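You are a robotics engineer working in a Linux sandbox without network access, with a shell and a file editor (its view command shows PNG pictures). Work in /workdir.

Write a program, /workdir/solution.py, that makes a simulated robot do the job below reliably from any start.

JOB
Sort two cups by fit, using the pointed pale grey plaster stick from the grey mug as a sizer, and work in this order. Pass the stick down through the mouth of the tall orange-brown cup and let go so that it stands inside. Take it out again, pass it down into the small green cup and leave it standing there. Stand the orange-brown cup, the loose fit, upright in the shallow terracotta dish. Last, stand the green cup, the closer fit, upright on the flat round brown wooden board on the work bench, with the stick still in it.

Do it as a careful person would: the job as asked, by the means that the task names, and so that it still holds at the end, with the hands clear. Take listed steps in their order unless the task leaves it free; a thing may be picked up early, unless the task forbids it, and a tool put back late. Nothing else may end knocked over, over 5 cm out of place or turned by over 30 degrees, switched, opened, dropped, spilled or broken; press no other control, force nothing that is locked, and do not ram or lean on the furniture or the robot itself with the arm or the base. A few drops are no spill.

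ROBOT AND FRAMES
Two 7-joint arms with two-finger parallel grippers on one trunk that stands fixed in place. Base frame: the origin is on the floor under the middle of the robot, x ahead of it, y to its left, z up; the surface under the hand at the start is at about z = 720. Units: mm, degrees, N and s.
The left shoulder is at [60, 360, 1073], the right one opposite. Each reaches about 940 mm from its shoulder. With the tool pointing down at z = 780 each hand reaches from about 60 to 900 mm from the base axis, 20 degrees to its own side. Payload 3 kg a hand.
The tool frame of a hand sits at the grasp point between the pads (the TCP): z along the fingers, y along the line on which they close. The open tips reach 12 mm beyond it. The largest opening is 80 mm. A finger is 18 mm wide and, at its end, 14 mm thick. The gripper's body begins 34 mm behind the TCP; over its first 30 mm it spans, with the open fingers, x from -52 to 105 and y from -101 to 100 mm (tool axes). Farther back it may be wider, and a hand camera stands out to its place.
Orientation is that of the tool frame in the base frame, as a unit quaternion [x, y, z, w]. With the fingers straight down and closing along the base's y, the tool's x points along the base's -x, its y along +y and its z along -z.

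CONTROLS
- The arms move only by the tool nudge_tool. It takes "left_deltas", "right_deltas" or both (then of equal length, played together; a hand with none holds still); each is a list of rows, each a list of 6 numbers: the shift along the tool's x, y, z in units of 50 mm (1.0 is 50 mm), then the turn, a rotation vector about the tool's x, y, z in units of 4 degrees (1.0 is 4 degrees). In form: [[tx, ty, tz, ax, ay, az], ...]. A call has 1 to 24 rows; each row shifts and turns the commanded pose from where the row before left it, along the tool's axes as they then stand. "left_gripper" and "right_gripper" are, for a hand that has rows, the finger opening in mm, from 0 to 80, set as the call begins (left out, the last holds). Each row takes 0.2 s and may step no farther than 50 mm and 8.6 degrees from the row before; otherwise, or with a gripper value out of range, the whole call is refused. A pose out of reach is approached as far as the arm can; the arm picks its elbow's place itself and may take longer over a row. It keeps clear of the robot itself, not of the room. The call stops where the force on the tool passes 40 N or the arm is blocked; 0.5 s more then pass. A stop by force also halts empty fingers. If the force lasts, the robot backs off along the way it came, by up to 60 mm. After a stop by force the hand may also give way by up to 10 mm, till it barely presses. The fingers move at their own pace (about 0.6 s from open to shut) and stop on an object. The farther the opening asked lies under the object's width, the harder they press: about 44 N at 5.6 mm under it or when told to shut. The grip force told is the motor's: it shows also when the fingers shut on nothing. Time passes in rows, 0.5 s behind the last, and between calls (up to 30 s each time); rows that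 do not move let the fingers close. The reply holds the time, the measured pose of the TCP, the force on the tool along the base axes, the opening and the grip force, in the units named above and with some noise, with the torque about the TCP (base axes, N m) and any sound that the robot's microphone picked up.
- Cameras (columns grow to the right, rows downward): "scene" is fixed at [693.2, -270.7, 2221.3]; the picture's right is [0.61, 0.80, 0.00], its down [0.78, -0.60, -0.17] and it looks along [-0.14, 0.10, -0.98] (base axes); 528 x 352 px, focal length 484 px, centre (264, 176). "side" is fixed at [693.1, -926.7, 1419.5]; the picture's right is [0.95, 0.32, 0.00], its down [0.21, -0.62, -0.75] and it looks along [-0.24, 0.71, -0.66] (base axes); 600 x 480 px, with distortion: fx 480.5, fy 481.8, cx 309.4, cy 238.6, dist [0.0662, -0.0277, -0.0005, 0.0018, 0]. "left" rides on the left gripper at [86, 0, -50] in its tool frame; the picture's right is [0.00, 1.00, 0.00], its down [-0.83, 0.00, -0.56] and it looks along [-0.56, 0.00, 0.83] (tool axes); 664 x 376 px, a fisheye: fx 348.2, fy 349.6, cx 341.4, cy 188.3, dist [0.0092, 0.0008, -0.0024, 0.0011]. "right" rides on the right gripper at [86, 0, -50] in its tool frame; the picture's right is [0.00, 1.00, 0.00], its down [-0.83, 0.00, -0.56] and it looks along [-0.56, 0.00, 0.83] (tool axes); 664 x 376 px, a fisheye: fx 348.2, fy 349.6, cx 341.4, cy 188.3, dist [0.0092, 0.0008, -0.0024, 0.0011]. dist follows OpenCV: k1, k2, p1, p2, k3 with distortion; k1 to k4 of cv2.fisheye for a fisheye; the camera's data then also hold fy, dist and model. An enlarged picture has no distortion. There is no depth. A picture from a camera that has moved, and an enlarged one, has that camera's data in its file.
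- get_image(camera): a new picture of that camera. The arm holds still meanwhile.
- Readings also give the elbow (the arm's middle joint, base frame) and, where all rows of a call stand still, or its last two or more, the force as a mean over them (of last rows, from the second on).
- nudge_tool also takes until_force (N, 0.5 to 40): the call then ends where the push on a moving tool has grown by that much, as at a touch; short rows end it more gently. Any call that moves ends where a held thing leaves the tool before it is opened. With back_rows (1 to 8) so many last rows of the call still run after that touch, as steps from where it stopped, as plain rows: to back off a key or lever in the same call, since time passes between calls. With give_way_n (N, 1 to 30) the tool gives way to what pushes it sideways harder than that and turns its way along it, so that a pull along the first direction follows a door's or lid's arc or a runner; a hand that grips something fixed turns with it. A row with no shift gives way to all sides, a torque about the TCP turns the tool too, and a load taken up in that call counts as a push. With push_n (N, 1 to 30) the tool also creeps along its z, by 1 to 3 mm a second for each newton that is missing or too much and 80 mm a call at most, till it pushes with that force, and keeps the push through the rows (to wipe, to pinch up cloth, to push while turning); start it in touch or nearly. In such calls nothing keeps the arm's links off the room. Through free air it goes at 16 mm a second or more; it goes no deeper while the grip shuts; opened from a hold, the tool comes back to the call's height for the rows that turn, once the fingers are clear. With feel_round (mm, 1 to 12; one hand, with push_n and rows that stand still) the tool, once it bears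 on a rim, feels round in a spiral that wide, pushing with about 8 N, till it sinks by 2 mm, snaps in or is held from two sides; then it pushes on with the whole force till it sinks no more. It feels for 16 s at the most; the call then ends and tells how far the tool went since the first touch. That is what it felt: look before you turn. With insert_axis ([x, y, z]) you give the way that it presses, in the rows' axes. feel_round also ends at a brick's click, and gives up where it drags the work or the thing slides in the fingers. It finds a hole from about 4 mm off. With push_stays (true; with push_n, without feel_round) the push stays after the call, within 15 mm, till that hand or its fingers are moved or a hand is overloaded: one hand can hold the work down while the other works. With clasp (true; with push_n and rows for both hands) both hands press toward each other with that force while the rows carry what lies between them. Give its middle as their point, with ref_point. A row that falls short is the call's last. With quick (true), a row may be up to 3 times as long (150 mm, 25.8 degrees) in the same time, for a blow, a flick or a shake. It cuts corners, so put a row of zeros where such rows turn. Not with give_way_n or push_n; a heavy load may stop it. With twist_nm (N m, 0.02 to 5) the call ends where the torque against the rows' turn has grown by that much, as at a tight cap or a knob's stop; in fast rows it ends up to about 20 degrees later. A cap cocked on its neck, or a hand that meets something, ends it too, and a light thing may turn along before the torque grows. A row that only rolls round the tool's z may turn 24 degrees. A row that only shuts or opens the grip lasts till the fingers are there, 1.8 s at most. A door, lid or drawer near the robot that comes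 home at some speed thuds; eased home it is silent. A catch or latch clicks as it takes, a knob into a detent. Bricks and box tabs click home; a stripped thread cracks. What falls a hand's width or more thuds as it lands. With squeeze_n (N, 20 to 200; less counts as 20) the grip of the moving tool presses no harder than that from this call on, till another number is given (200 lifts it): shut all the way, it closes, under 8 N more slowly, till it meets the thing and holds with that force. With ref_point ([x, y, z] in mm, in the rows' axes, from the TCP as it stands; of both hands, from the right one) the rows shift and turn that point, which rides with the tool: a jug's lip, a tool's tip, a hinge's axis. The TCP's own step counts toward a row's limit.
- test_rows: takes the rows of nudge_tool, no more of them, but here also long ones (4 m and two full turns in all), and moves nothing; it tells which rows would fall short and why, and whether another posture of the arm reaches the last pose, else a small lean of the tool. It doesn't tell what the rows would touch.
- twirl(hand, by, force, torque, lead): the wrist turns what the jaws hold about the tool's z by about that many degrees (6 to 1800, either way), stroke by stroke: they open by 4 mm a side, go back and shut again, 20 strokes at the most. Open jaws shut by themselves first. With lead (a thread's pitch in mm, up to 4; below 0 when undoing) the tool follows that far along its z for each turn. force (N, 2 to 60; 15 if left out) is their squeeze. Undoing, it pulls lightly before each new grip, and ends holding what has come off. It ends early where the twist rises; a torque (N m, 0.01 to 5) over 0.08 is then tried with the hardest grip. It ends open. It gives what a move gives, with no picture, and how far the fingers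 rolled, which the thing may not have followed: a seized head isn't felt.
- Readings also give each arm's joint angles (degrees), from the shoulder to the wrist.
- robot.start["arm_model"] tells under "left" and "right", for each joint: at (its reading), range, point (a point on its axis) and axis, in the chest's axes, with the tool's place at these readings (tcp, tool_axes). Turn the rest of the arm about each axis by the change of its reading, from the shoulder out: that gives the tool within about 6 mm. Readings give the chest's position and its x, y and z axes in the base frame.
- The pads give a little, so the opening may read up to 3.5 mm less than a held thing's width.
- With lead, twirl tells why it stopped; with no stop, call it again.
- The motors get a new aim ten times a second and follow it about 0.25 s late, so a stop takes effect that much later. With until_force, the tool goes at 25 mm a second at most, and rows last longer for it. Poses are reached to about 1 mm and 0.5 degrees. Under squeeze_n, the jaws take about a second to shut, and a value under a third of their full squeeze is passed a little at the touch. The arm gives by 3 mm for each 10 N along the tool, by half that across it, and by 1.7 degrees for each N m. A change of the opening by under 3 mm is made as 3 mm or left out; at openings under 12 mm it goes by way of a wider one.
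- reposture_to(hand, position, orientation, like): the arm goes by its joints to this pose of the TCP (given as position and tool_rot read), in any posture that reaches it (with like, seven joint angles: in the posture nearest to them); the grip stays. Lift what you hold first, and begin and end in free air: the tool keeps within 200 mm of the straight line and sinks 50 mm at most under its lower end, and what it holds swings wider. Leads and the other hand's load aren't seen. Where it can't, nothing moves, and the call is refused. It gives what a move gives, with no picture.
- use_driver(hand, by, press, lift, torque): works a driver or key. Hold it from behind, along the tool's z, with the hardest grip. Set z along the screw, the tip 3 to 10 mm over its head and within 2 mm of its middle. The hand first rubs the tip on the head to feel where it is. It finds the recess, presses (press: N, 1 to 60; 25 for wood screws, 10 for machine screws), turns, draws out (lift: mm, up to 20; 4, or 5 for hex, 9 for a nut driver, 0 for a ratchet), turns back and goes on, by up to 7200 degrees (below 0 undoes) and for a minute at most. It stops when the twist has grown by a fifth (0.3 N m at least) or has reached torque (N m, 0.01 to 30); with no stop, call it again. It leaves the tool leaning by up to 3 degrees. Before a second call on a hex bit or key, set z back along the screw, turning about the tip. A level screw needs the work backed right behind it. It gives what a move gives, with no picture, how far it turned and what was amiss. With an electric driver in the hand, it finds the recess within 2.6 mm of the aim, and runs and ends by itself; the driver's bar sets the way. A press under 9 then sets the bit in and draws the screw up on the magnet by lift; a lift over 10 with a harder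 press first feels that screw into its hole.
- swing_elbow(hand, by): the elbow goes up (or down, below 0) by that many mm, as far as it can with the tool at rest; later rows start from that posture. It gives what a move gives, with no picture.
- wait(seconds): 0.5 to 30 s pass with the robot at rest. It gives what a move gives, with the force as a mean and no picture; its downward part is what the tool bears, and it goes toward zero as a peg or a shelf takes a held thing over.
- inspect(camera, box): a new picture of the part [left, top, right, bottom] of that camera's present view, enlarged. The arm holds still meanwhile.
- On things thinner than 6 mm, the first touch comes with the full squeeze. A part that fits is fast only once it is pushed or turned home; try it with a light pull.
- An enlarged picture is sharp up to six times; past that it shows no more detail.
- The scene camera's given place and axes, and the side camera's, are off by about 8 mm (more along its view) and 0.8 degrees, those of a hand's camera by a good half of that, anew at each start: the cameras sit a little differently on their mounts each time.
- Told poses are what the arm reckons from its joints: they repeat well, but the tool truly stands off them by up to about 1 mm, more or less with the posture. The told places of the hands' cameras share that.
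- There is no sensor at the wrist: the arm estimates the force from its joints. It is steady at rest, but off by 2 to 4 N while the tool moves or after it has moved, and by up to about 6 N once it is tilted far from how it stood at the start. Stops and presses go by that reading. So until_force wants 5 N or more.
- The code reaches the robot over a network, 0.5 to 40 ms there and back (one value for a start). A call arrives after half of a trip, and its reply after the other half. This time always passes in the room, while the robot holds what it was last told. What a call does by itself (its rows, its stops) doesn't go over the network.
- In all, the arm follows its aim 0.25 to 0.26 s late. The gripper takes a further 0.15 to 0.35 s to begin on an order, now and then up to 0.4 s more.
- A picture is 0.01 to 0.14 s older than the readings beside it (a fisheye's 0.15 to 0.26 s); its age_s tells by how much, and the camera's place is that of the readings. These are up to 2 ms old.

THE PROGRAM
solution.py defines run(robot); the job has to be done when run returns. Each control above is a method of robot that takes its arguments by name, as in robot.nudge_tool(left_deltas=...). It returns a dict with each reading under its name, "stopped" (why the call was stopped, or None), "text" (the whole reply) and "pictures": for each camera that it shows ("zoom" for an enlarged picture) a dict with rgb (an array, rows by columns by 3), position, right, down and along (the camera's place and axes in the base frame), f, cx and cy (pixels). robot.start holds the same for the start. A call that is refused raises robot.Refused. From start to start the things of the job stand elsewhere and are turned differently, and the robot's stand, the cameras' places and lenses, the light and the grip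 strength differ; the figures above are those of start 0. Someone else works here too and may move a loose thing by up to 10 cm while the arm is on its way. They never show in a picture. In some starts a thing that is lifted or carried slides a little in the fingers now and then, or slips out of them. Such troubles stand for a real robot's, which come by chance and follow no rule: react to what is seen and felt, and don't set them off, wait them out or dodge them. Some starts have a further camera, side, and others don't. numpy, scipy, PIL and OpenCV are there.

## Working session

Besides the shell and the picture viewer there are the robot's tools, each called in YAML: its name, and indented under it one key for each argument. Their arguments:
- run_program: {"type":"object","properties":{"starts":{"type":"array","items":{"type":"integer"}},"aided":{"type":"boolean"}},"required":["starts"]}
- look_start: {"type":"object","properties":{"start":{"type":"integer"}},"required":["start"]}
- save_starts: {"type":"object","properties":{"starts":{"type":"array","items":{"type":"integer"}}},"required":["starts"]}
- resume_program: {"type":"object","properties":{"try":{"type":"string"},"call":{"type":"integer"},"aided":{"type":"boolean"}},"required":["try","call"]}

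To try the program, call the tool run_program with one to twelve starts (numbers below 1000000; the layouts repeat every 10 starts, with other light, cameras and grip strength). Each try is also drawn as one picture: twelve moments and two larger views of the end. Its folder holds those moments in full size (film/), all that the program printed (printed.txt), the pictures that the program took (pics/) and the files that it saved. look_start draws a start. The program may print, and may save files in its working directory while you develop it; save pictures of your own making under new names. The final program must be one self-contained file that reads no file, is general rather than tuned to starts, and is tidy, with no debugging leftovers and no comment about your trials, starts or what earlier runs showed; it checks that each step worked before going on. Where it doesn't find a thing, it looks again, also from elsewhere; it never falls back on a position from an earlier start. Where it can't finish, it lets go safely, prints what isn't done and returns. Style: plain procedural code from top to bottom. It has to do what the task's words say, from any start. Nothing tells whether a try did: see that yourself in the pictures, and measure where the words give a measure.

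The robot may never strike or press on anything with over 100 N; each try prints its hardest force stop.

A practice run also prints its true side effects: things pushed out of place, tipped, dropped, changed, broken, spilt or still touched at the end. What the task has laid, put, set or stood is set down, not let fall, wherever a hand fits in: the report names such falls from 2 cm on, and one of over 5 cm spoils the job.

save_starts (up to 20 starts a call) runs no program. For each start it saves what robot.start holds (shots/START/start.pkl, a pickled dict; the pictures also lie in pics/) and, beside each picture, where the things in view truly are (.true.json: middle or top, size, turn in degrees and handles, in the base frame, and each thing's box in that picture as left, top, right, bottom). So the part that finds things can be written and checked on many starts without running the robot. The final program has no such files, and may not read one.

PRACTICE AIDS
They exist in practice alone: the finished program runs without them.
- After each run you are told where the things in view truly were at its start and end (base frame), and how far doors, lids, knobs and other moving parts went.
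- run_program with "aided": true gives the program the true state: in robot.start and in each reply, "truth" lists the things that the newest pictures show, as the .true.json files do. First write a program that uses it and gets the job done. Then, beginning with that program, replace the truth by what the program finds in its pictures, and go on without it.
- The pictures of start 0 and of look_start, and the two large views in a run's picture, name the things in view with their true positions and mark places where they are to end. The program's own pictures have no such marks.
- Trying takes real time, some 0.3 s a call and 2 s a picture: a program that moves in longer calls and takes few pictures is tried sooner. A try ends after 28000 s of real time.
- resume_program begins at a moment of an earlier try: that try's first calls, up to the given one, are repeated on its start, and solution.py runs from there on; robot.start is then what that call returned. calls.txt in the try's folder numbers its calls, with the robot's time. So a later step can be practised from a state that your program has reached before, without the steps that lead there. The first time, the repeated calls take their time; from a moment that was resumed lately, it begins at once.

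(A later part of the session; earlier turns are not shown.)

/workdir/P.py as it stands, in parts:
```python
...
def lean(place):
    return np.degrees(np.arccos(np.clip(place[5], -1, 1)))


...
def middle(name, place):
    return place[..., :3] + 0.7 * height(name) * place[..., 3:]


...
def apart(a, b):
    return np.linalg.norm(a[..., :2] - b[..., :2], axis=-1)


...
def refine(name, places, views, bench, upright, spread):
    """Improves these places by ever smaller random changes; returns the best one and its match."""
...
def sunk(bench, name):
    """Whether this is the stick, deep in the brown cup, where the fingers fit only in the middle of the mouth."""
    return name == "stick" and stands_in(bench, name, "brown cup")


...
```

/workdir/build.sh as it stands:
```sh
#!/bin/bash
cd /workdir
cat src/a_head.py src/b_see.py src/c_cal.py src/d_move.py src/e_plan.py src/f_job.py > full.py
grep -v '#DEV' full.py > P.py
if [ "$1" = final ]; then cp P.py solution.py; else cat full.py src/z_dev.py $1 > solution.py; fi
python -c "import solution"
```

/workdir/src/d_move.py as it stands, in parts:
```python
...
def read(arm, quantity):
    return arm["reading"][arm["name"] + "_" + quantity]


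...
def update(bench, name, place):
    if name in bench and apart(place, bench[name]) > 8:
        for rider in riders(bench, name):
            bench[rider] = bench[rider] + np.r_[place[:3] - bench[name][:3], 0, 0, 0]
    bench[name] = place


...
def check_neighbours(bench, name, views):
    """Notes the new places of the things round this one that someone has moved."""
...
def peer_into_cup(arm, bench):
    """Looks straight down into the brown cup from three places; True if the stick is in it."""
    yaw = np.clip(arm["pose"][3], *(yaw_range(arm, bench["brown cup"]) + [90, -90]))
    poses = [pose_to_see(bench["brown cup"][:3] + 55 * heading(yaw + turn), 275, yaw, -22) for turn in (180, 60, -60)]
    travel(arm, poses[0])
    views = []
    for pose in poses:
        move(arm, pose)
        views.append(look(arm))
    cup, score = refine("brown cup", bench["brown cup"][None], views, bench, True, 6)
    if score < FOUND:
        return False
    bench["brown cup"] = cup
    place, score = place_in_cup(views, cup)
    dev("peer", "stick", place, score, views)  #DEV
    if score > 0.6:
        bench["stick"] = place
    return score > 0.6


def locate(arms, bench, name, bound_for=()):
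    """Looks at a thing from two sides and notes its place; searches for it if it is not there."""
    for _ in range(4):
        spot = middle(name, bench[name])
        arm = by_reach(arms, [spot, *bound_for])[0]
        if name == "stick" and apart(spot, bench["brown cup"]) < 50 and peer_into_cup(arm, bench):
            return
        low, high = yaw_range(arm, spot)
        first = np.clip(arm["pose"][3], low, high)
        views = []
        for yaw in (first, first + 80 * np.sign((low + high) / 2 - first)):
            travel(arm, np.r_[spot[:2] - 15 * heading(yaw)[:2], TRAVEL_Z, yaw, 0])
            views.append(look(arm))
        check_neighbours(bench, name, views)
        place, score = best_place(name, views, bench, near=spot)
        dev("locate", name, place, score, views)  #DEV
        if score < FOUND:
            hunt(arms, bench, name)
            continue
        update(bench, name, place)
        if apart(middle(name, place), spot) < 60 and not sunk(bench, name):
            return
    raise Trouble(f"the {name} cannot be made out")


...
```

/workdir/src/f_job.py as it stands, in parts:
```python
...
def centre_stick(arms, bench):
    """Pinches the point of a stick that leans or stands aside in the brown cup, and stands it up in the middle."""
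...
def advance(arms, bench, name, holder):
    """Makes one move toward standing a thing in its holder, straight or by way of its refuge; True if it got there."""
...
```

```bash
cd /workdir && cat src/f_job.py src/z_dev.py src/x_slip1.py
```

```text
# ---------------------------------------------------------------- handling

def withdraw(arm):
    move(arm, backed(arm["pose"], 20), 6)
    move(arm, backed(arm["pose"], 45), 15)
    move(arm, at_least(arm["pose"], HOVER_Z), 25)


def take(arm, bench, name, grip, pose):
    """Grips a thing, going by a last look at it; True if it is in the hand."""
    arm["failed"].append(pose)
    if not travel(arm, way_in(pose)[0]):
        return False
    set_jaws(arm, grip.opening)
    view = look(arm)
    check_neighbours(bench, name, [view])
    if confirm(bench, "brown cup" if sunk(bench, name) else name, view) > 6:
        return False
    pose = holding_pose(bench[name], grip, *pose[3:])
    if sunk(bench, name):
        centred = holding_pose(standing_in(bench, "brown cup"), grip, *pose[3:])
        pose = shifted(centred, tool_axes(pose) @ np.clip((pose - centred)[:3] @ tool_axes(pose), [-2.5, -0.6, 0], [2.5, 0.6, 0]))
    arrived = move(arm, backed(pose, 60), 15) and feel(arm, backed(pose, 38)) and move(arm, backed(pose, 38)) and feel(arm, pose)
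    dev("take", name, arrived, grip, pose, arm)  #DEV
    if arrived:
        arm["width"] = set_jaws(arm, 0)
        dev("shut", name, arm)  #DEV
        if WIDTHS[name][0] < arm["width"] < WIDTHS[name][1]:
            arm["load"] = {thing: in_tool(arm, bench[thing]) for thing in (name, *riders(bench, name))}
            arm["failed"].pop()
            return True
        set_jaws(arm, grip.opening)
    withdraw(arm)
    return False


def still_held(arm):
    return abs(read(arm, "gripper_width") - arm["width"]) < 3


def carry(arm, path):
    """Takes the load along a path; False if it got stuck or slipped out."""
    for pose in path:
        if not (move(arm, pose, 18) and still_held(arm)):
            dev("carry failed", arm)  #DEV
            return False
    return True


def look_past_load(arm, name):
    """A view of what lies beyond the held thing; notes if the stick has turned in the fingers."""
    view = look(arm)
    if name == "stick":
        arm["load"][name] = in_tool(arm, held_place(view, in_base(arm, arm["load"][name]), *frame_of(arm)))
    return hide(view, [surface(thing, in_base(arm, local)) for thing, local in arm["load"].items()])


def standing_pose(local, goal, yaw):
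    """The pose at this yaw that stands a thing, held at this place in the tool's frame, upright at the goal."""
    pose = np.r_[goal[:3], yaw, np.degrees(np.arctan2(-local[3], -local[5]))]
    return shifted(pose, -tool_axes(pose) @ (local[:3] + 30 * local[3:]) + 30 * UP)


def lower(arm, pose):
    """Lowers the load till it stands; False if it met something else on the way, or nothing."""
    if feel(arm, shifted(pose, 12 * UP)) and still_held(arm):
        move(arm, shifted(pose, 12 * UP))
        feel(arm, shifted(pose, -8 * UP), 1.5)
    dev("lower", pose, arm)  #DEV
    return still_held(arm) and -7 < arm["pose"][2] - pose[2] < 13


def bring(arm, bench, name, grip, holder):
    """Carries the held thing to its holder, or without one to a free spot, and lowers it there; True once it stands."""
    for _ in range(4):
        goal = standing_in(bench, holder) if holder else free_spot(bench, name)
        pose = plan_set_down(arm, bench, name, grip, arm["pose"], goal)
        if pose is None or not carry(arm, way_over(bench, name, grip, arm["pose"], pose)):
            return False
        view = look_past_load(arm, name)
        if holder:
            off = confirm(bench, holder, view)
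            if off == np.inf and not (carry(arm, [shifted(arm["pose"], 130 * UP)])
                                      and confirm(bench, holder, look_past_load(arm, name)) < np.inf):
                return False
            if off > 8:
                continue
            goal = standing_in(bench, holder)
        exact = standing_pose(arm["load"][name], goal, pose[3])
        if holder == "brown cup":
            exact[:2] = goal[:2] + np.clip(exact[:2] - goal[:2], -1.5, 1.5)
        if not carry(arm, [at_least(exact, arm["pose"][2])]):
            return False
        if lower(arm, exact):
            return True
        if not still_held(arm):
            return False
        arm["failed"].append(pose)
    return False


def let_go(arm, bench, opening):
    for thing, local in arm["load"].items():
        bench[thing] = resting(thing, np.r_[in_base(arm, local)[:3], UP][None], bench)[0]
    arm["load"] = {}
    set_jaws(arm, opening)
    note(arm, arm["robot"].wait(seconds=0.5))
    withdraw(arm)


def give_up_load(arm, bench, opening):
    """Lowers what the hand still holds till it bears on something, and lets it go."""
    if still_held(arm):
        feel(arm, np.r_[arm["pose"][:2], BENCH_Z + 20, arm["pose"][3:]], 3)
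    let_go(arm, bench, opening)


def refuge(name):
    """Where a thing can be left for a while: the stick in its mug, a cup on the bare bench."""
    return "mug" if name == "stick" else None


def transfer(arm, bench, name, holder, grip, pose):
    """Moves a thing to its holder; True if it was set down there."""
    if not take(arm, bench, name, grip, pose):
        return False
    arrived = bring(arm, bench, name, grip, holder)
    if arrived or (still_held(arm) and bring(arm, bench, name, grip, refuge(name))):
        let_go(arm, bench, arm["width"] + 4.5 if grip.at == TOP_GRIP.at else grip.opening)
    else:
        give_up_load(arm, bench, max(grip.opening, arm["width"] + 4.5))
    return arrived


def centre_stick(arms, bench):
    """Pinches the point of a stick that leans or stands aside in the brown cup, and stands it up in the middle."""
    stick, goal = bench["stick"], standing_in(bench, "brown cup")
    arm = by_reach(arms, [goal])[0]
    rim = top("brown cup", bench["brown cup"])[2]
    point = stick[:3] + min((rim + 5 - stick[2]) / stick[5], height("stick") - 3) * stick[3:]
    outward = unit((point - goal[:3]) * [1, 1, 0] if lean(stick) < 5 else stick[3:] * [1, 1, 0])
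    yaw = min(bearing(outward) + 180 * np.arange(-2, 3), key=lambda yaw: abs(yaw - yaw_range(arm, goal).mean()))
    pose = np.r_[point[:2], rim + 13.5, yaw, 0]
    travel(arm, backed(pose, 45))
    set_jaws(arm, 32)
    if confirm(bench, "brown cup", look(arm)) < 4 and feel(arm, pose):
        dev("pinch", lean(stick), arm)  #DEV
        if set_jaws(arm, 0, squeeze=20) > 7:
            upright = standing_pose(in_tool(arm, stick), goal, yaw)
            move(arm, shifted(pose, 2 * UP))
            move(arm, shifted(upright, 2.5 * UP), 2.5)
            feel(arm, shifted(upright, -1.5 * UP), 1)
            dev("righted", arm)  #DEV
            set_jaws(arm, read(arm, "gripper_width") + 4)
            set_jaws(arm, 32)
        else:
            # Too little of the point shows over the rim: the shut fingers push it across, which levers the foot inward.
            move(arm, backed(pose, 25), 10)
            move(arm, shifted(backed(pose, 25), 22 * outward))
            if feel(arm, shifted(pose, 22 * outward)):
                feel(arm, np.r_[goal[:2] - 8 * outward[:2], pose[2:]], 3)
            dev("pushed", arm)  #DEV
    move(arm, at_least(arm["pose"], HOVER_Z), 10)


def advance(arms, bench, name, holder):
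    """Makes one move toward standing a thing in its holder, straight or by way of its refuge; True if it got there."""
    if sunk(bench, name) and (lean(bench[name]) > 5 or apart(bench[name], bench["brown cup"]) > 5):
        centre_stick(arms, bench)
        return False
    for target in (holder, refuge(name)):
        goal = standing_in(bench, target) if target else free_spot(bench, name)
        for arm in by_reach(arms, [bench[name], goal]):
            if arm["other"]["out"]:
                park(arm["other"])
            found = plan(arm, bench, name, goal)
            dev("plan", name, target, arm["name"], found)  #DEV
            if found:
                return transfer(arm, bench, name, target, *found) and target == holder
    raise Trouble(f"the hands find no way to take the {name}")


# ---------------------------------------------------------------- the job

def unfinished(bench, done):
    """The steps still to do; once the stick has stood in the brown cup, that step stays done."""
    return [step for step in STEPS if step not in done or (step != STEPS[0] and not stands_in(bench, *step))]


def work(arms, bench, done):
    in_view = None
    for _ in range(MOST_MOVES):
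        name, holder = unfinished(bench, done)[0]
        if lean(bench[holder]) >= 5:
            name, holder = holder, None
        if in_view != name:
            locate(arms, bench, name, [bench[holder or name]])
        done.discard((name, holder))
        arrived = advance(arms, bench, name, holder)
        if holder and not arrived:
            locate(arms, bench, holder)
        locate(arms, bench, name)
        if name == "green cup":
            locate(arms, bench, "stick")
        in_view = name
        if holder and arrived and stands_in(bench, name, holder):
            done.add((name, holder))
        if not unfinished(bench, done):
            in_view = "brown cup"
            locate(arms, bench, in_view)
        if not unfinished(bench, done):
            return
    raise Trouble("too many moves have failed")


def run(robot):
    arms = [dict(robot=robot, name=name, side=side, pose=np.zeros(5), out=True, load={}, failed=[])
            for name, side in (("left", 1), ("right", -1))]
    for arm, other in (arms, arms[::-1]):
        arm["other"] = other
        note(arm, robot.start)
    bench, done = {}, set()
    try:
        survey(arms, bench)
        work(arms, bench, done)
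        print("Done: the brown cup stands in the dish, the green cup with the stick on the board.")
    except (Trouble, robot.Refused) as trouble:
        print(f"Stopped: {trouble}.")
        for name, holder in unfinished(bench, done):
            print(f"Not done: standing the {name} {'on' if holder == 'board' else 'in'} the {holder}.")
    for arm in arms:
        if arm["load"]:
            give_up_load(arm, bench, arm["width"] + 10)
        park(arm)


import pickle, time
np.set_printoptions(suppress=True, linewidth=200, precision=1)
MOST_MOVES = 12
_LOG = []; _PICS = []; _TRUTH = {}; _T = [0]
_NM = {'plaster stopper':'stick','brown bisque cup':'brown cup','green cup':'green cup','terracotta dish':'dish','round bat':'board','grey mug':'mug'}
_view_of = view_of
def view_of(picture, mount, grey):
    v = _view_of(picture, mount, grey); v['id'] = picture.get('id'); v['mount'] = mount; v['grey'] = grey; return v
_photograph = photograph
def photograph(arm):
    p = _photograph(arm); p['id'] = len(_PICS); p['truth'] = dict(_TRUTH)
    _PICS.append(dict(p)); return p
def dev(tag, *a):
    out = [f'{_T[0]:.0f}s c{_Robot.n}', tag]
    if a and isinstance(a[-1], list) and a[-1] and isinstance(a[-1][0], dict):
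        name, place, score, views = a
        _LOG.append(dict(tag=tag, name=name, place=place, score=score, views=[(v['id'], v['mount'], v['grey']) for v in views], bench={k: v.copy() for k, v in _B.items()}))
        out += [f'#{len(_LOG)-1}', name, place[:3].round(1), f'lean {lean(place):.0f}@{bearing(place[3:]):.0f}' if lean(place) > 1 else '', f'{score:.2f}']
        t = _TRUTH.get(name)
        if t: out += ['err', (place[:3] + place[3:] * height(name) / 2 - t['centre'] + [19 * (name == 'mug'), 0, 0]).round(1), f"tilt {t.get('tilt')}" if t.get('tilt') else '']
    else:
        for x in a:
            if isinstance(x, dict): out += [x['name'], x['pose'].round(1), 'w', read(x, 'gripper_width'), read(x, 'grip_force'), 'F', read(x, 'contact_force'), (x['reading']['stopped'] or '')[-170:][:90].split('hand): ')[-1][:45]]
            elif isinstance(x, Grip): out.append(tuple(x))
            elif isinstance(x, tuple): out += [tuple(x[0]), x[1]]
            else: out.append(x)
    print(*out, flush=True)
_B = {}
_update = update
def update(bench, name, place):
    global _B
    _B = bench; return _update(bench, name, place)
class _Robot:
    n = 0
    def __init__(s, r): s.r = r; s.start = r.start; s.Refused = r.Refused
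    def __getattr__(s, k):
        def f(**kw):
            x = getattr(s.r, k)(**kw); _Robot.n += 1; _T[0] = x.get('time_s', _T[0])
            if k == 'get_image':
                _TRUTH.clear()
                for t in x.get('truth', []):
                    if t['name'] in _NM: _TRUTH[_NM[t['name']]] = t
            return x
        return f
_run = run
def run(robot):
    import sys, io
    real = sys.stdout; sys.stdout = open('dev.txt', 'w')
    try: _run(_Robot(robot))
    finally:
        sys.stdout.close(); sys.stdout = real
        print(*open('dev.txt').readlines()[-1:], end='')
        for p in _PICS: p['rgb'] = cv2.imencode('.png', p['rgb'])[1] if p['rgb'].ndim == 3 else p['rgb']
        pickle.dump((_LOG, _PICS), open('log.pkl', 'wb'))

STEPS[:] = STEPS[:2]; MOST_MOVES = 9
_carry = carry; _n = [0]; _rs = None
def carry(arm, path):
    global _rs
    if _rs is None: _rs = np.random.default_rng(int(abs(arm['pose']).sum() * 1000))
    if len(path) == 2 and 'stick' in arm['load'] and apart(arm['pose'], _B['brown cup']) < 10 and arm['pose'][2] < 830 and _n[0] < 6:
        _n[0] += 1
        up = _rs.uniform(35, 108); goal = shifted(arm['pose'], np.r_[_rs.normal(0, 3, 2), up])
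        if not _carry(arm, [goal]): return False
        if _n[0] % 3 == 0: dev('held check'); look_past_load(arm, 'stick')
        play(arm, [[*_rs.normal(0, 0.08, 2), -0.05, 0, 0, 0]] * 4, **{arm['name'] + '_gripper': 45})
        dev('DROP', round(up)); arm['width'] = -9
        return False
    return _carry(arm, path)
```

```bash
cd /workdir && python - <<'EOF'
import re
def sub(path, old, new):
    s = open(path).read()
    assert s.count(old) == 1, (path, old, s.count(old))
    open(path, 'w').write(s.replace(old, new))
sub('src/d_move.py', '''    if name in bench and apart(place, bench[name]) > 8:
''', '''    if name in bench:
''')
sub('src/d_move.py', '''        if name == "stick" and apart(spot, bench["brown cup"]) < 50 and peer_into_cup(arm, bench):
            return
''', '''        by_the_cup = name == "stick" and apart(spot, bench["brown cup"]) < 50
        if by_the_cup and peer_into_cup(arm, bench):
            return
''')
sub('src/d_move.py', '''        if apart(middle(name, place), spot) < 60 and not sunk(bench, name):
''', '''        if apart(middle(name, place), spot) < 60 and (by_the_cup or not sunk(bench, name)):
''')
sub('src/d_move.py', '''    cup, score = refine("brown cup", bench["brown cup"][None], views, bench, True, 6)
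''', '''    check_neighbours(bench, "stick", views)
    cup, score = refine("brown cup", bench["brown cup"][None], views, bench, True, 6)
''')
sub('src/f_job.py', '''    if sunk(bench, name) and (lean(bench[name]) > 5 or apart(bench[name], bench["brown cup"]) > 5):
        centre_stick(arms, bench)
        return False
    for target''', '''    for target''')
sub('src/f_job.py', '''        done.discard((name, holder))
        arrived = advance(arms, bench, name, holder)
        if holder and not arrived:
''', '''        done.discard((name, holder))
        if sunk(bench, name) and (lean(bench[name]) > 5 or apart(bench[name], bench["brown cup"]) > 5):
            centre_stick(arms, bench)
            in_view = None
            continue
        arrived = advance(arms, bench, name, holder)
        if holder and not arrived:
''')
sub('src/x_slip1.py', 'MOST_MOVES = 9', 'MOST_MOVES = 18')
EOF
./build.sh src/x_slip1.py && python -m pyflakes P.py 2>&1 | head; ls runs | tail -5; cat dev.py
```

```text
python3.13: No module named pyflakes
018_start20
018_start25
018_start27
019_start20
019_start27
import pickle,numpy as np,cv2,itertools
import P
def hidden_of(last,h):
    from scipy.spatial.transform import Rotation as R
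    A=R.from_quat(last[h+'_tool_rot']).as_matrix(); p=np.array(last[h+'_position'])
    return [np.array(list(itertools.product(*b.T)))@A.T+p for b in P.hand_boxes(last[h+'_gripper_width'])[:6]]
def draw(im,view,name,place,col=(0,255,255),k=1):
    for pts,w in P.outlines(name,np.array(place)[None],view['eye'],12):
        uv=P.project(view,pts[0])
        for q,ww in zip(uv,w[0]):
            if ww>0 and abs(q).max()<5000: cv2.circle(im,tuple(int(v) for v in (q+.5)*k),1,col,-1)
def sheet(ims,C,out='view/a.png'):
    ims=list(ims)
    while len(ims)%C: ims.append(ims[0]*0)
    cv2.imwrite(out,np.vstack([np.hstack(ims[i:i+C]) for i in range(0,len(ims),C)]))
np.set_printoptions(suppress=True,linewidth=200)
NM={'plaster stopper':'stick','brown bisque cup':'brown cup','green cup':'green cup','terracotta dish':'dish','round bat':'board','grey mug':'mug'}
def crop(pic,view,name,place,size=260,label='',span=None,others=()):
    place=np.array(place,float)
    c=P.project(view,place[:3]+place[3:]*P.height(name)*0.65)
    if span is None: span=2.6*max(P.radius(name),28 if place[5]>0.7 else 45)*348/np.linalg.norm(view['eye']-place[:3]-place[3:]*P.height(name)*0.65)
    k=size/span; M=np.array([[k,0,size/2-k*c[0]],[0,k,size/2-k*c[1]]])
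    im=cv2.warpAffine(pic['rgb'][:,:,::-1],M,(size,size),flags=cv2.INTER_CUBIC)
    for nm,pl,col in [(name,place,(0,255,255))]+[(a,b,(255,0,255)) for a,b in others]:
      for pts,w in P.outlines(nm,np.array(pl,float)[None],view['eye'],7):
        for q,ww in zip(P.project(view,pts[0]),w[0]):
            if ww>0: cv2.circle(im,tuple(int(round(v)) for v in M@np.r_[q,1]),0,col,-1)
    cv2.putText(im,label,(3,14),0,0.45,(255,255,255),1)
    return im
def load14():
    import glob
    cal=pickle.load(open('cal14.pkl','rb')); D={}
    for f in sorted(glob.glob('runs/014_*/log.pkl')):
        L,T=pickle.load(open(f,'rb')); n=f.split('start')[1][:2]
        for e in L: e['v']=P.view_of(e['pic'],*cal[n,e['hand']])
        if n=='23': T['brown bisque cup']=np.array([526,-200,769.])
        D[n]=(L,T)
    return D
def load(f):
    L,Pc=pickle.load(open(f+'/log.pkl','rb'))
    def view(spec):
        i,mount,grey=spec; p=dict(Pc[i]); p['rgb']=cv2.imdecode(p['rgb'],1)
        if 'fingers' not in p: p['fingers']=p['hidden'][:6]
        return p,P.view_of(p,mount,grey)
    return L,view
```

View /workdir/start0/pics/000_side.png

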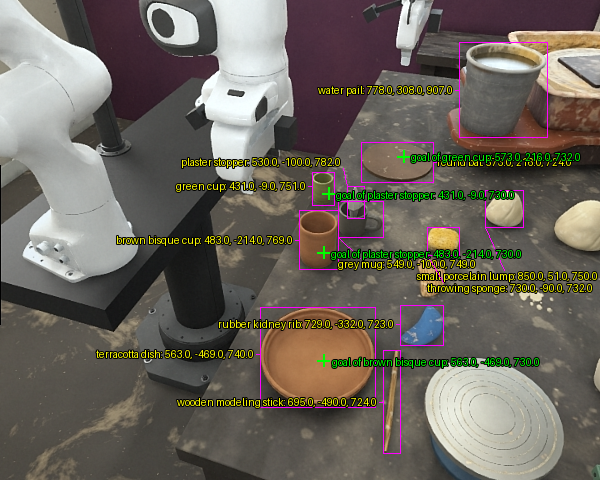

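run_program:
  starts: [20,27]
  aided: true

```text
start 20: the program ran to its end; ended at 520 s after 475 calls; force stops 0; side effects: none; picture: runs/020_start20/film.png
truly, at the start (base frame, mm): plaster stopper middle [530.0, -100.0, 782.0], turned -90.0 degrees; brown bisque cup middle [483.0, -214.0, 769.0], turned -173.0 degrees; green cup middle [431.0, -9.0, 751.0], turned -175.0 degrees; terracotta dish middle [563.0, -469.0, 740.0], turned 7.0 degrees; round bat middle [573.0, 216.0, 724.0], turned 97.0 degrees; rubber kidney rib middle [729.0, -332.0, 723.0], turned -110.0 degrees; wooden modeling stick middle [695.0, -490.0, 724.0], turned -85.0 degrees; grey mug middle [549.0, -100.0, 749.0], turned 0.0 degrees; wooden rib middle [723.0, -199.0, 723.0], turned -78.0 degrees; banding wheel head middle [830.0, -520.0, 796.0], turned to -0.0 degrees (shut 0.0, open 360.0)
truly, at the end (base frame, mm): plaster stopper middle [431.0, -9.0, 783.0], turned -84.0 degrees; brown bisque cup middle [483.0, -214.0, 769.0], turned -173.0 degrees; green cup middle [431.0, -9.0, 751.0], turned -175.0 degrees; terracotta dish middle [563.0, -469.0, 740.0], turned 7.0 degrees; round bat middle [573.0, 216.0, 724.0], turned 97.0 degrees
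truly, parts that move: banding wheel head turns from 0 (shut) to 360 (open) degrees: -0 at the start, -0 to -0 on the way, -0 at the end; wheel speed knob turns from 0 (shut) to 200 (open) degrees: 0 at the start, 0 to 0 on the way, 0 at the end; wheel direction switch turns from 14 (shut) to -14 (open) degrees: 14 at the start, 14 to 14 on the way, 14 at the end; wheel power switch turns from 14 (shut) to -14 (open) degrees: 14 at the start, 14 to 14 on the way, 14 at the end; mister trigger turns from 0 (shut) to 20 (open) degrees: -0 at the start, -0 to -0 on the way, -0 at the end
Done: the brown cup stands in the dish, the green cup with the stick on the board.

start 27: the program ran to its end; ended at 675 s after 577 calls; force stops 0; side effects: none; picture: runs/020_start27/film.png
truly, at the start (base frame, mm): plaster stopper middle [580.0, 0.0, 782.0], turned -90.0 degrees; brown bisque cup middle [505.0, -209.0, 769.0], turned -31.0 degrees; green cup middle [612.0, 132.0, 751.0], turned -48.0 degrees; terracotta dish middle [554.0, -420.0, 740.0], turned -42.0 degrees; round bat middle [624.0, 337.0, 724.0], turned 74.0 degrees; grey mug middle [599.0, 0.0, 749.0], turned 0.0 degrees; water pail middle [829.0, 408.0, 907.0], turned -90.0 degrees; wooden modeling stick middle [745.0, -390.0, 724.0], turned -85.0 degrees; rubber kidney rib middle [779.0, -232.0, 723.0], turned -110.0 degrees
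truly, at the end (base frame, mm): plaster stopper middle [611.0, 131.0, 783.0], turned -90.0 degrees; brown bisque cup middle [506.0, -210.0, 769.0], turned -31.0 degrees; green cup middle [612.0, 132.0, 751.0], turned -48.0 degrees; terracotta dish middle [554.0, -420.0, 740.0], turned -42.0 degrees; round bat middle [624.0, 337.0, 724.0], turned 74.0 degrees
truly, parts that move: wheel speed knob turns from 0 (shut) to 200 (open) degrees: 0 at the start, 0 to 0 on the way, 0 at the end; wheel direction switch turns from 14 (shut) to -14 (open) degrees: 14 at the start, 14 to 14 on the way, 14 at the end; wheel power switch turns from 14 (shut) to -14 (open) degrees: 14 at the start, 14 to 14 on the way, 14 at the end; banding wheel head turns from 0 (shut) to 360 (open) degrees: -0 at the start, -0 to -0 on the way, -0 at the end; mister trigger turns from 0 (shut) to 20 (open) degrees: -0 at the start, -0 to -0 on the way, -0 at the end
Done: the brown cup stands in the dish, the green cup with the stick on the board.
```

```bash
cd /workdir; cut -c1-190 runs/020_start20/dev.txt | tail -n +9; echo; cut -c1-190 runs/020_start27/dev.txt | tail -n +9
```

```text
55s c44 wheel [784.4 342.9 720.    0.    0.    1. ]
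68s c51 locate #6 stick [ 529.1 -100.   726. ]  0.65 err [-0.9 -0.   0. ] 
68s c53 plan stick brown cup right (89, (0, 0, 0), 0, 38, 0) [ 529.1 -100.   815.    84.     0. ]
74s c58 confirm #7 stick [529.6 -99.  726. ]  0.61 err [-0.4  1.   0. ] 
79s c62 take stick True (89, (0, 0, 0), 0, 38, 0) [529.6 -99.  815.   84.    0. ] right [529.6 -98.  815.5  83.8   0.1] w 38.0 0.1 F [1.6, 0.3, 0.0] 
80s c63 shut stick right [529.6 -98.  815.4  83.8   0.1] w 25.5 26.5 F [1.6, 0.3, 0.0] 
85s c68 held 0.56 #8 stick [ 484.4 -213.8  833.9] lean 2@129 0.60 err [-0.9  2.9 -2.2] tilt 1
85s c68 confirm #9 brown cup [ 482.7 -213.6  720. ]  0.64 err [-0.3  0.4  0. ] 
94s c72 lower [ 482.4 -212.6  816.4   84.1    0.1] right [ 481.9 -212.5  816.3   83.8    0.2] w 25.5 26.8 F [0.9, -1.4, 1.4] the force on the tool changed by as much as w
109s c89 peer #10 stick [ 481.5 -213.9  727. ]  0.82 err [-0.5  0.1  0. ] 
109s c91 plan stick green cup right (89, (0, 0, 0), 0, 29, 1) [ 482.6 -212.8  816.    84.2    0. ]
116s c97 neighbour 0.32 #11 mug [542.6 -27.9 720. ]  0.32 err [12.6 72.1  0. ] 
116s c97 confirm #12 brown cup [ 482.8 -213.1  720. ]  0.65 err [-0.2  0.9  0. ] 
121s c101 take stick True (89, (0, 0, 0), 0, 29, 1) [ 482.1 -214.3  816.    84.2    0. ] right [ 481.8 -214.   816.9   84.2   -0. ] w 29.4 0.1 F [1.3, 0.2, 1.7] 
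122s c102 shut stick right [ 481.9 -214.1  816.7   84.2   -0. ] w 25.2 27.3 F [1.2, 0.1, 1.7] 
125s c105 DROP 46
138s c117 locate #13 green cup [430.5  -8.9 720. ]  0.65 err [-0.5  0.1  0. ] 
148s c128 peer #14 stick [ 479.3 -217.   727. ]  0.79 err [-0.7  1.   0. ] 
148s c130 plan stick green cup right (89, (0, 0, 0), 0, 29, 1) [ 482.2 -213.1  816.    64.2    0. ]
155s c136 confirm #15 brown cup [ 482.4 -213.2  720. ]  0.64 err [-0.6  0.8  0. ] 
160s c140 take stick True (89, (0, 0, 0), 0, 29, 1) [ 480.8 -215.1  816.    64.2    0. ] right [ 480.7 -214.8  816.6   63.9   -0.3] w 29.4 0.1 F [0.5, 0.6, 1.5] 
162s c141 shut stick right [ 480.8 -214.8  816.6   63.9   -0.1] w 25.5 27.1 F [0.5, 0.4, 1.5] 
165s c144 DROP 66
177s c156 locate #16 green cup [430.4  -8.7 720. ]  0.64 err [-0.6  0.3  0. ] 
186s c167 peer #17 stick [ 490.7 -211.8  727. ]  0.81 err [-0.3  0.2  0. ] 
195s c173 confirm #18 brown cup [ 482.9 -212.6  720. ]  0.62 err [-0.1  1.4  0. ] 
197s c174 pinch 0.0 right [ 490.7 -212.1  831.3    7.7   -0.1] w 32.5 0.1 F [-0.2, -1.1, 2.8] 
203s c178 righted right [ 482.  -213.2  831.3    8.    -0.1] w 17.2 15.7 F [2.4, 1.7, 1.6] the force on the tool changed by as much as w
217s c193 peer #19 stick [ 482.  -210.9  727. ]  0.81 err [-0.   1.1  0. ] 
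217s c195 plan stick green cup right (89, (0, 0, 0), 0, 29, 1) [ 483.1 -212.6  816.   -25.8    0. ]
224s c201 confirm #20 brown cup [ 483.  -212.6  720. ]  0.64 err [-0.   1.4  0. ] 
229s c205 take stick True (89, (0, 0, 0), 0, 29, 1) [ 481.7 -211.3  816.   -25.8    0. ] right [ 481.3 -211.1  815.9  -25.5   -0.2] w 29.1 0.1 F [0.0, -0.5, 0.8] 
231s c206 shut stick right [ 481.2 -211.   815.8  -25.5   -0.2] w 26.0 27.7 F [0.2, -0.3, 0.9] 
232s c208 held check
233s c210 held 0.55 #21 stick [ 480.4 -212.3  794. ] lean 4@133 0.57 err [ 0.5  0.8 -0.1] tilt 1
235s c211 DROP 67
248s c223 locate #22 green cup [430.6  -8.2 720. ]  0.64 err [-0.4  0.8  0. ] 
256s c234 peer #23 stick [ 475.5 -214.8  728. ] lean 14@102 0.82 err [-1.2  1.3  0.3] tilt 16
263s c240 confirm #24 brown cup [ 482.4 -213.4  720. ]  0.60 err [-0.6  0.6  0. ] 
266s c241 pinch 13.811885127950227 right [ 471.5 -192.1  831.5  101.4   -0.1] w 32.0 0.0 F [-0.8, -0.4, 1.7] 
273s c245 righted right [ 483.2 -214.2  833.6  101.8   13.6] w 15.3 17.3 F [0.7, 0.7, 0.4] the force on the tool changed by as much as w
287s c260 peer #25 stick [ 485.9 -213.4  727. ]  0.82 err [-0.1  0.6  0. ] 
287s c262 plan stick green cup right (89, (0, 0, 0), 0, 29, 1) [ 482.4 -212.5  816.   154.2    0. ]
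295s c268 confirm #26 brown cup [ 482.5 -213.1  720. ]  0.64 err [-0.5  0.9  0. ] 
300s c272 take stick True (89, (0, 0, 0), 0, 29, 1) [ 485.  -213.7  816.   154.2    0. ] right [ 484.9 -213.3  815.5  154.6    0.3] w 29.4 0.1 F [0.1, -1.1, 3.6] 
301s c273 shut stick right [ 484.9 -213.3  815.4  154.6    0.3] w 26.0 27.2 F [0.3, -1.2, 3.5] 
304s c276 DROP 40
317s c288 locate #27 green cup [430.5  -8.2 720. ]  0.64 err [-0.5  0.8  0. ] 
326s c299 peer #28 stick [ 488.8 -218.4  727. ]  0.82 err [-1.2  0.6  0. ] 
333s c305 confirm #29 brown cup [ 482.6 -213.2  720. ]  0.64 err [-0.4  0.8  0. ] 
335s c306 pinch 0.0 right [ 488.9 -218.3  832.1  136.2   -0.1] w 32.0 0.1 F [0.1, 0.0, -0.5] 
342s c310 righted right [ 482.8 -211.7  832.1  136.2   -0.2] w 16.9 16.0 F [2.9, 0.8, -0.1] the force on the tool changed by as much as w
356s c325 peer #30 stick [ 483.3 -212.2  727. ]  0.80 err [0.3 0.8 0. ] 
356s c327 plan stick green cup right (89, (0, 0, 0), 0, 29, 1) [ 482.4 -212.6  816.   124.2    0. ]
362s c333 confirm #31 brown cup [ 482.3 -213.   720. ]  0.63 err [-0.7  1.   0. ] 
367s c337 take stick True (89, (0, 0, 0), 0, 29, 1) [ 482.9 -212.9  816.   124.2    0. ] right [ 483.  -212.7  816.   124.3   -0.1] w 28.9 0.1 F [0.9, 0.3, 0.6] 
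369s c338 shut stick right [ 483.1 -212.8  815.9  124.3    0.4] w 25.7 27.1 F [1.4, 0.0, 1.4] 
371s c341 DROP 40
384s c353 locate #32 green cup [430.4  -7.9 720. ]  0.64 err [-0.6  1.1  0. ] 
393s c364 peer #33 stick [ 480.5 -206.4  727. ]  0.81 err [-0.5  0.6  0. ] 
400s c370 confirm #34 brown cup [ 482.5 -212.6  720. ]  0.63 err [-0.5  1.4  0. ] 
403s c371 pinch 0.0 right [ 479.7 -206.   831.7  110.1   -0.1] w 31.7 0.0 F [1.5, 0.0, 3.0] 
408s c375 righted right [ 483.  -212.4  831.5  110.1   -0.1] w 16.9 15.8 F [-1.0, 0.7, 2.2] the force on the tool changed by as much as w
422s c390 peer #35 stick [ 482.2 -211.6  727. ]  0.81 err [-0.8  1.4  0. ] 
422s c392 plan stick green cup right (89, (0, 0, 0), 0, 29, 1) [ 482.4 -212.4  816.   114.3    0. ]
429s c398 confirm #36 brown cup [ 482.6 -213.   720. ]  0.64 err [-0.4  1.   0. ] 
435s c402 take stick True (89, (0, 0, 0), 0, 29, 1) [ 482.4 -212.3  816.   114.3    0. ] right [ 482.4 -211.8  815.4  113.9    0.1] w 29.1 0.0 F [0.6, -0.4, 0.3] 
437s c403 shut stick right [ 482.4 -211.8  815.4  113.9    0.1] w 26.0 27.2 F [0.6, -0.4, 0.2] 
438s c405 held check
439s c407 held 0.36 #37 stick [ 467.7 -197.1  767.5] lean 15@-54 0.49 err [-7.9  6.3 -3.3] tilt 1
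440s c408 DROP 42
454s c420 locate #38 green cup [430.3  -8.  720. ]  0.64 err [-0.7  1.   0. ] 
465s c431 peer #39 stick [ 478.7 -213.6  727. ]  0.81 err [-0.3  0.4  0. ] 
465s c433 plan stick green cup right (89, (0, 0, 0), 0, 29, 1) [ 482.8 -212.3  816.    24.3    0. ]
472s c439 confirm #40 brown cup [ 482.8 -212.4  720. ]  0.63 err [-0.2  1.6  0. ] 
477s c443 take stick True (89, (0, 0, 0), 0, 29, 1) [ 480.3 -213.   816.    24.3    0. ] right [ 480.  -213.1  816.1   24.3    0.2] w 29.1 0.1 F [0.1, 0.0, 1.6] 
479s c444 shut stick right [ 480.  -213.1  816.    24.2   -0.3] w 25.7 27.1 F [-1.4, 0.6, 1.9] 
485s c449 held 0.46 #41 stick [424.2  -8.4 840.1] lean 2@-16 0.49 err [-1.6 -1.1  4.1] 
485s c449 confirm #42 green cup [430.9  -7.8 720. ]  0.60 err [-0.1  1.2  0. ] 
494s c453 lower [432.2  -7.  815.   28.6  -0.3] right [432.9  -7.5 816.7  28.7  -0.3] w 25.7 27.1 F [2.8, -0.7, 1.3] the force on the tool changed by as much as w
507s c465 locate #43 stick [431.1  -8.2 726. ]  0.66 err [ 0.1  0.8 -1. ] 
515s c471 locate #44 brown cup [ 482.7 -212.4  720. ]  0.68 err [-0.3  1.6  0. ] 
Done: the brown cup stands in the dish, the green cup with the stick on the board.

53s c44 wheel [835.9 446.1 720.    0.    0.    1. ]
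68s c51 locate #6 stick [579.1  -0.2 726. ]  0.67 err [-0.9 -0.2  0. ] 
68s c53 plan stick brown cup right (89, (0, 0, 0), 0, 38, 0) [579.1  -0.2 815.   79.7   0. ]
75s c58 confirm #7 stick [579.5   0.1 726. ]  0.66 err [-0.5  0.1  0. ] 
80s c62 take stick True (89, (0, 0, 0), 0, 38, 0) [579.5   0.1 815.   79.7   0. ] right [579.1   0.1 814.8  79.7  -0.3] w 38.1 0.1 F [0.9, 0.0, -0.2] 
81s c63 shut stick right [579.3   0.1 815.6  79.7  -0.3] w 25.9 27.0 F [2.2, -0.7, 0.6] 
88s c68 held 0.56 #8 stick [ 505.5 -208.3  834.5]  0.57 err [-0.3  0.5 -0.5] tilt 1
88s c68 confirm #9 brown cup [ 505.  -208.8  720. ]  0.64 err [0.  0.2 0. ] 
96s c72 lower [ 504.8 -208.9  816.6   73.8   -0.3] right [ 504.7 -209.   816.5   73.9   -0.2] w 25.9 27.4 F [0.5, 1.2, -0.4] the force on the tool changed by as much as w
112s c89 peer #10 stick [ 506.4 -210.2  727. ]  0.82 err [-0.6 -0.2  0. ] 
112s c91 plan stick green cup right (89, (0, 0, 0), 0, 29, 1) [ 506.6 -209.4  816.    73.6    0. ]
119s c97 confirm #11 brown cup [ 506.3 -209.6  720. ]  0.65 err [-0.7  0.4  0. ] 
124s c101 take stick True (89, (0, 0, 0), 0, 29, 1) [ 506.1 -210.4  816.    73.6    0. ] right [ 505.6 -210.   816.4   73.9    0.3] w 27.8 0.0 F [1.0, 2.0, -0.6] 
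125s c102 shut stick right [ 505.6 -210.   816.3   73.9    0.3] w 25.9 27.2 F [0.9, 2.0, -0.7] 
128s c105 DROP 65
142s c117 locate #12 green cup [611.9 132.1 720. ]  0.65 err [-0.1  0.1  0. ] 
154s c128 peer #13 stick [ 507.4 -204.6  728.2] lean 17@-166 0.83 err [-1.3  0.6 -0.2] tilt 16
163s c134 confirm #14 brown cup [ 505.7 -209.4  720. ]  0.62 err [-1.3  0.6  0. ] 
165s c135 pinch 16.73236578376332 right [ 480.2 -211.2  831.2   13.8    0.1] w 31.8 0.0 F [1.2, 0.3, 0.1] 
172s c139 righted right [ 510.  -209.3  834.5   14.   -16.6] w 15.5 15.1 F [1.0, 0.6, -1.3] the force on the tool changed by as much as w
186s c154 peer #15 stick [ 514.8 -208.   728.4] lean 21@177 0.79 err [-0.1 -0.2 -0.2] tilt 21
192s c160 confirm #16 brown cup [ 505.6 -208.9  720. ]  0.63 err [-1.4  1.1  0. ] 
194s c161 pinch 20.76286639600558 right [ 478.7 -207.2  831.7   -2.5   -0.1] w 32.6 0.1 F [1.1, -0.3, -0.7] 
203s c165 righted right [ 509.9 -210.   837.    -2.8  -20.9] w 13.7 15.8 F [4.2, -0.3, 1.1] the force on the tool changed by as much as w
217s c180 peer #17 stick [ 506.7 -212.1  727. ]  0.81 err [-0.3 -0.1  0. ] 
217s c182 plan stick green cup right (89, (0, 0, 0), 0, 29, 1) [ 506.4 -209.4  816.    73.6    0. ]
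226s c188 confirm #18 brown cup [ 506.4 -209.7  720. ]  0.65 err [-0.6  0.3  0. ] 
231s c192 take stick True (89, (0, 0, 0), 0, 29, 1) [ 506.3 -212.2  816.    73.6    0. ] right [ 505.1 -211.6  816.1   74.2    0. ] w 28.5 0.0 F [2.6, 0.2, -1.5] 
232s c193 shut stick right [ 505.2 -211.6  815.9   74.2    0. ] w 26.3 26.8 F [2.4, 0.0, -1.5] 
236s c196 DROP 102
249s c207 locate #19 green cup [612.  132.1 720. ]  0.65 err [-0.   0.1  0. ] 
260s c218 peer #20 stick [ 504.5 -204.8  727.9] lean 13@176 0.83 err [-0.8  0.  -0.5] tilt 12
270s c224 confirm #21 brown cup [ 505.9 -209.4  720. ]  0.63 err [-1.1  0.6  0. ] 
272s c225 pinch 12.701736290167398 right [ 484.  -203.8  831.8   -3.9   -0.1] w 32.2 0.0 F [0.9, 0.1, -0.7] 
280s c229 righted right [ 510.3 -210.5  833.8   -3.7  -12.7] w 15.9 14.5 F [3.2, -0.1, -1.9] the force on the tool changed by as much as w
294s c244 peer #22 stick [ 514.5 -212.   728.4] lean 21@165 0.81 err [ 0.2  0.2 -0.3] tilt 21
300s c250 confirm #23 brown cup [ 505.8 -209.2  720. ]  0.63 err [-0.2  0.8  0. ] 
303s c251 pinch 20.93244025218246 right [ 479.6 -202.9  832.   -15.6   -0.2] w 31.8 0.1 F [0.9, 0.8, -1.3] 
310s c255 righted right [ 510.1 -211.2  837.   -15.5  -21.2] w 13.3 16.5 F [2.3, 0.7, -0.1] the force on the tool changed by as much as w
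324s c270 peer #24 stick [ 507.  -210.6  727. ]  0.81 err [-0.  -0.6  0. ] 
324s c272 plan stick green cup right (89, (0, 0, 0), 0, 29, 1) [ 506.3 -209.6  816.    13.6    0. ]
331s c278 confirm #25 brown cup [ 505.8 -209.4  720. ]  0.64 err [-0.2  0.6  0. ] 
336s c282 take stick True (89, (0, 0, 0), 0, 29, 1) [ 506.3 -209.9  816.    13.6    0. ] right [ 505.8 -210.   816.3   13.6   -0. ] w 28.5 0.0 F [1.2, 1.5, -0.5] 
338s c283 shut stick right [ 505.8 -210.1  816.2   13.6   -0. ] w 25.9 27.0 F [1.1, 1.6, -0.8] 
339s c285 held check
340s c287 held 0.42 #26 stick [ 519.7 -201.9  782.2] lean 17@-154 0.49 err [-1.4  0.8  2.6] 
341s c288 DROP 50
355s c300 locate #27 green cup [611.9 132.1 720. ]  0.66 err [-0.1  0.1  0. ] 
365s c311 peer #28 stick [ 522.3 -208.5  728.8] lean 26@178 0.82 err [-1.3  0.4  0.1] tilt 26
374s c317 confirm #29 brown cup [ 505.4 -209.   720. ]  0.63 err [-0.6  1.   0. ] 
376s c318 pinch 26.05189957746839 right [ 476.3 -207.6  830.7   -2.1    0.1] w 31.8 0.1 F [0.9, 0.0, -1.0] 
383s c322 righted right [ 511.1 -209.6  840.2   -2.   -25.8] w 11.5 14.2 F [1.1, 0.5, -0.7] the force on the tool changed by as much as w
397s c337 peer #30 stick [ 512.9 -209.   728.3] lean 19@-163 0.82 err [-1.  -0.4  0.1] tilt 20
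403s c343 confirm #31 brown cup [ 505.8 -209.5  720. ]  0.63 err [-0.2  0.5  0. ] 
406s c344 pinch 19.481641470000028 right [ 481.1 -218.8  830.7   16.8    0.4] w 32.2 0.0 F [1.1, 0.3, -1.7] 
414s c348 righted right [ 509.4 -209.   836.5   16.8  -19.1] w 13.7 16.0 F [2.8, 0.6, 0.4] the force on the tool changed by as much as w
427s c363 peer #32 stick [ 509.7 -209.7  727. ]  0.80 err [-0.3  0.3  0. ] 
427s c365 plan stick green cup right (89, (0, 0, 0), 0, 29, 1) [ 506.1 -209.8  816.    13.6    0. ]
434s c371 confirm #33 brown cup [ 505.5 -209.8  720. ]  0.64 err [-0.5  0.2  0. ] 
439s c375 take stick True (89, (0, 0, 0), 0, 29, 1) [ 508.1 -209.8  816.    13.6    0. ] right [ 508.5 -209.9  816.5   13.7    0.2] w 28.9 0.1 F [2.6, 0.3, -1.4] 
440s c376 shut stick right [ 508.6 -209.9  816.4   13.7    0.2] w 25.5 27.3 F [2.3, 0.2, -1.7] 
444s c379 DROP 93
457s c390 locate #34 green cup [612.1 132.1 720. ]  0.66 err [0.1 0.1 0. ] 
469s c401 peer #35 stick [ 513.8 -210.6  727. ]  0.82 err [-0.2  0.4  0. ] 
477s c407 confirm #36 brown cup [ 505.7 -209.4  720. ]  0.64 err [-0.3  0.6  0. ] 
480s c408 pinch 0.0 right [ 514.  -210.4  831.3   -6.8    0.1] w 31.8 0.0 F [1.5, 0.8, -0.4] 
485s c412 righted right [ 506.5 -210.5  831.3   -6.3    0.1] w 17.4 16.4 F [0.9, -0.2, 2.5] 
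501s c427 peer #37 stick [ 505.7 -210.   727. ]  0.82 err [-0.3 -0.   0. ] 
501s c429 plan stick green cup right (89, (0, 0, 0), 0, 29, 1) [ 506.  -209.6  816.    13.6    0. ]
509s c435 confirm #38 brown cup [ 505.6 -209.6  720. ]  0.65 err [-0.4  0.4  0. ] 
514s c439 take stick True (89, (0, 0, 0), 0, 29, 1) [ 505.3 -210.1  816.    13.6    0. ] right [ 504.4 -209.5  816.1   13.6    0. ] w 29.2 0.1 F [1.1, -1.3, 0.7] 
516s c440 shut stick right [ 504.4 -209.6  816.    13.6    0. ] w 25.9 27.2 F [1.1, -1.3, 0.7] 
519s c443 DROP 65
533s c455 locate #39 green cup [611.5 132.1 720. ]  0.66 err [-0.5  0.1  0. ] 
543s c466 peer #40 stick [ 500.7 -206.8  727. ]  0.81 err [-0.3  0.2  0. ] 
550s c472 confirm #41 brown cup [ 506.5 -209.7  720. ]  0.67 err [0.5 0.3 0. ] 
553s c473 pinch 0.0 right [ 500.6 -207.2  831.7  152.9   -0. ] w 31.8 0.1 F [0.2, 0.7, -0.7] 
559s c477 righted right [ 505.4 -210.1  831.9  152.7   -0.1] w 17.0 15.7 F [1.5, -0.8, 0.5] 
573s c492 peer #42 stick [ 505.7 -209.9  727. ]  0.81 err [-0.3  0.1  0. ] 
573s c494 plan stick green cup right (89, (0, 0, 0), 0, 29, 1) [ 506.2 -209.5  816.   133.6    0. ]
580s c500 confirm #43 brown cup [ 506.2 -209.7  720. ]  0.66 err [0.2 0.3 0. ] 
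585s c504 take stick True (89, (0, 0, 0), 0, 29, 1) [ 505.7 -210.1  816.   133.6    0. ] right [ 505.7 -210.3  816.5  133.5    0. ] w 29.2 0.1 F [1.5, 0.0, -1.6] 
587s c505 shut stick right [ 505.8 -210.3  816.4  133.5    0. ] w 25.5 26.8 F [1.7, -0.1, -1.4] 
588s c507 held check
589s c509 held 0.54 #44 stick [ 510.1 -210.9  797.8]  0.55 err [ 1.5 -0.7  0.8] 
591s c510 DROP 70
606s c522 locate #45 green cup [611.7 132.1 720. ]  0.66 err [-0.3  0.1  0. ] 
616s c533 peer #46 stick [ 510.5 -208.1  727. ]  0.80 err [-0.5 -0.1  0. ] 
616s c535 plan stick green cup right (89, (0, 0, 0), 0, 29, 1) [ 506.1 -209.6  816.    13.6    0. ]
624s c541 confirm #47 brown cup [ 505.5 -209.5  720. ]  0.65 err [-0.5  0.5  0. ] 
629s c545 take stick True (89, (0, 0, 0), 0, 29, 1) [ 507.8 -208.6  816.    13.6    0. ] right [ 508.5 -209.5  815.9   13.6    0.1] w 28.9 0.1 F [0.6, 0.5, -1.0] 
630s c546 shut stick right [ 508.3 -209.5  815.6   13.6    0.1] w 25.9 26.6 F [1.2, 0.7, -1.1] 
638s c551 held 0.48 #48 stick [612.2 134.3 835.7] lean 1@112 0.50 err [-1.3  1.6 -0.3] tilt 1
638s c551 confirm #49 green cup [611.2 132.6 720. ]  0.63 err [-0.8  0.6  0. ] 
648s c555 lower [609.7 130.8 814.6  16.7   0.1] right [610.1 131.1 815.8  16.4  -0.1] w 25.9 27.3 F [0.8, -0.6, 0.3] the force on the tool changed by as much as w
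660s c567 locate #50 stick [611.  131.7 726. ]  0.69 err [ 0.   0.7 -1. ] 
670s c573 locate #51 brown cup [ 505.9 -209.7  720. ]  0.68 err [-0.1  0.3  0. ] 
Done: the brown cup stands in the dish, the green cup with the stick on the board.
```

```bash
cd /workdir && sed -i 's/^MOST_MOVES = 12/MOST_MOVES = 16/' src/z_dev.py && ./build.sh
```

```text
(no output)
```

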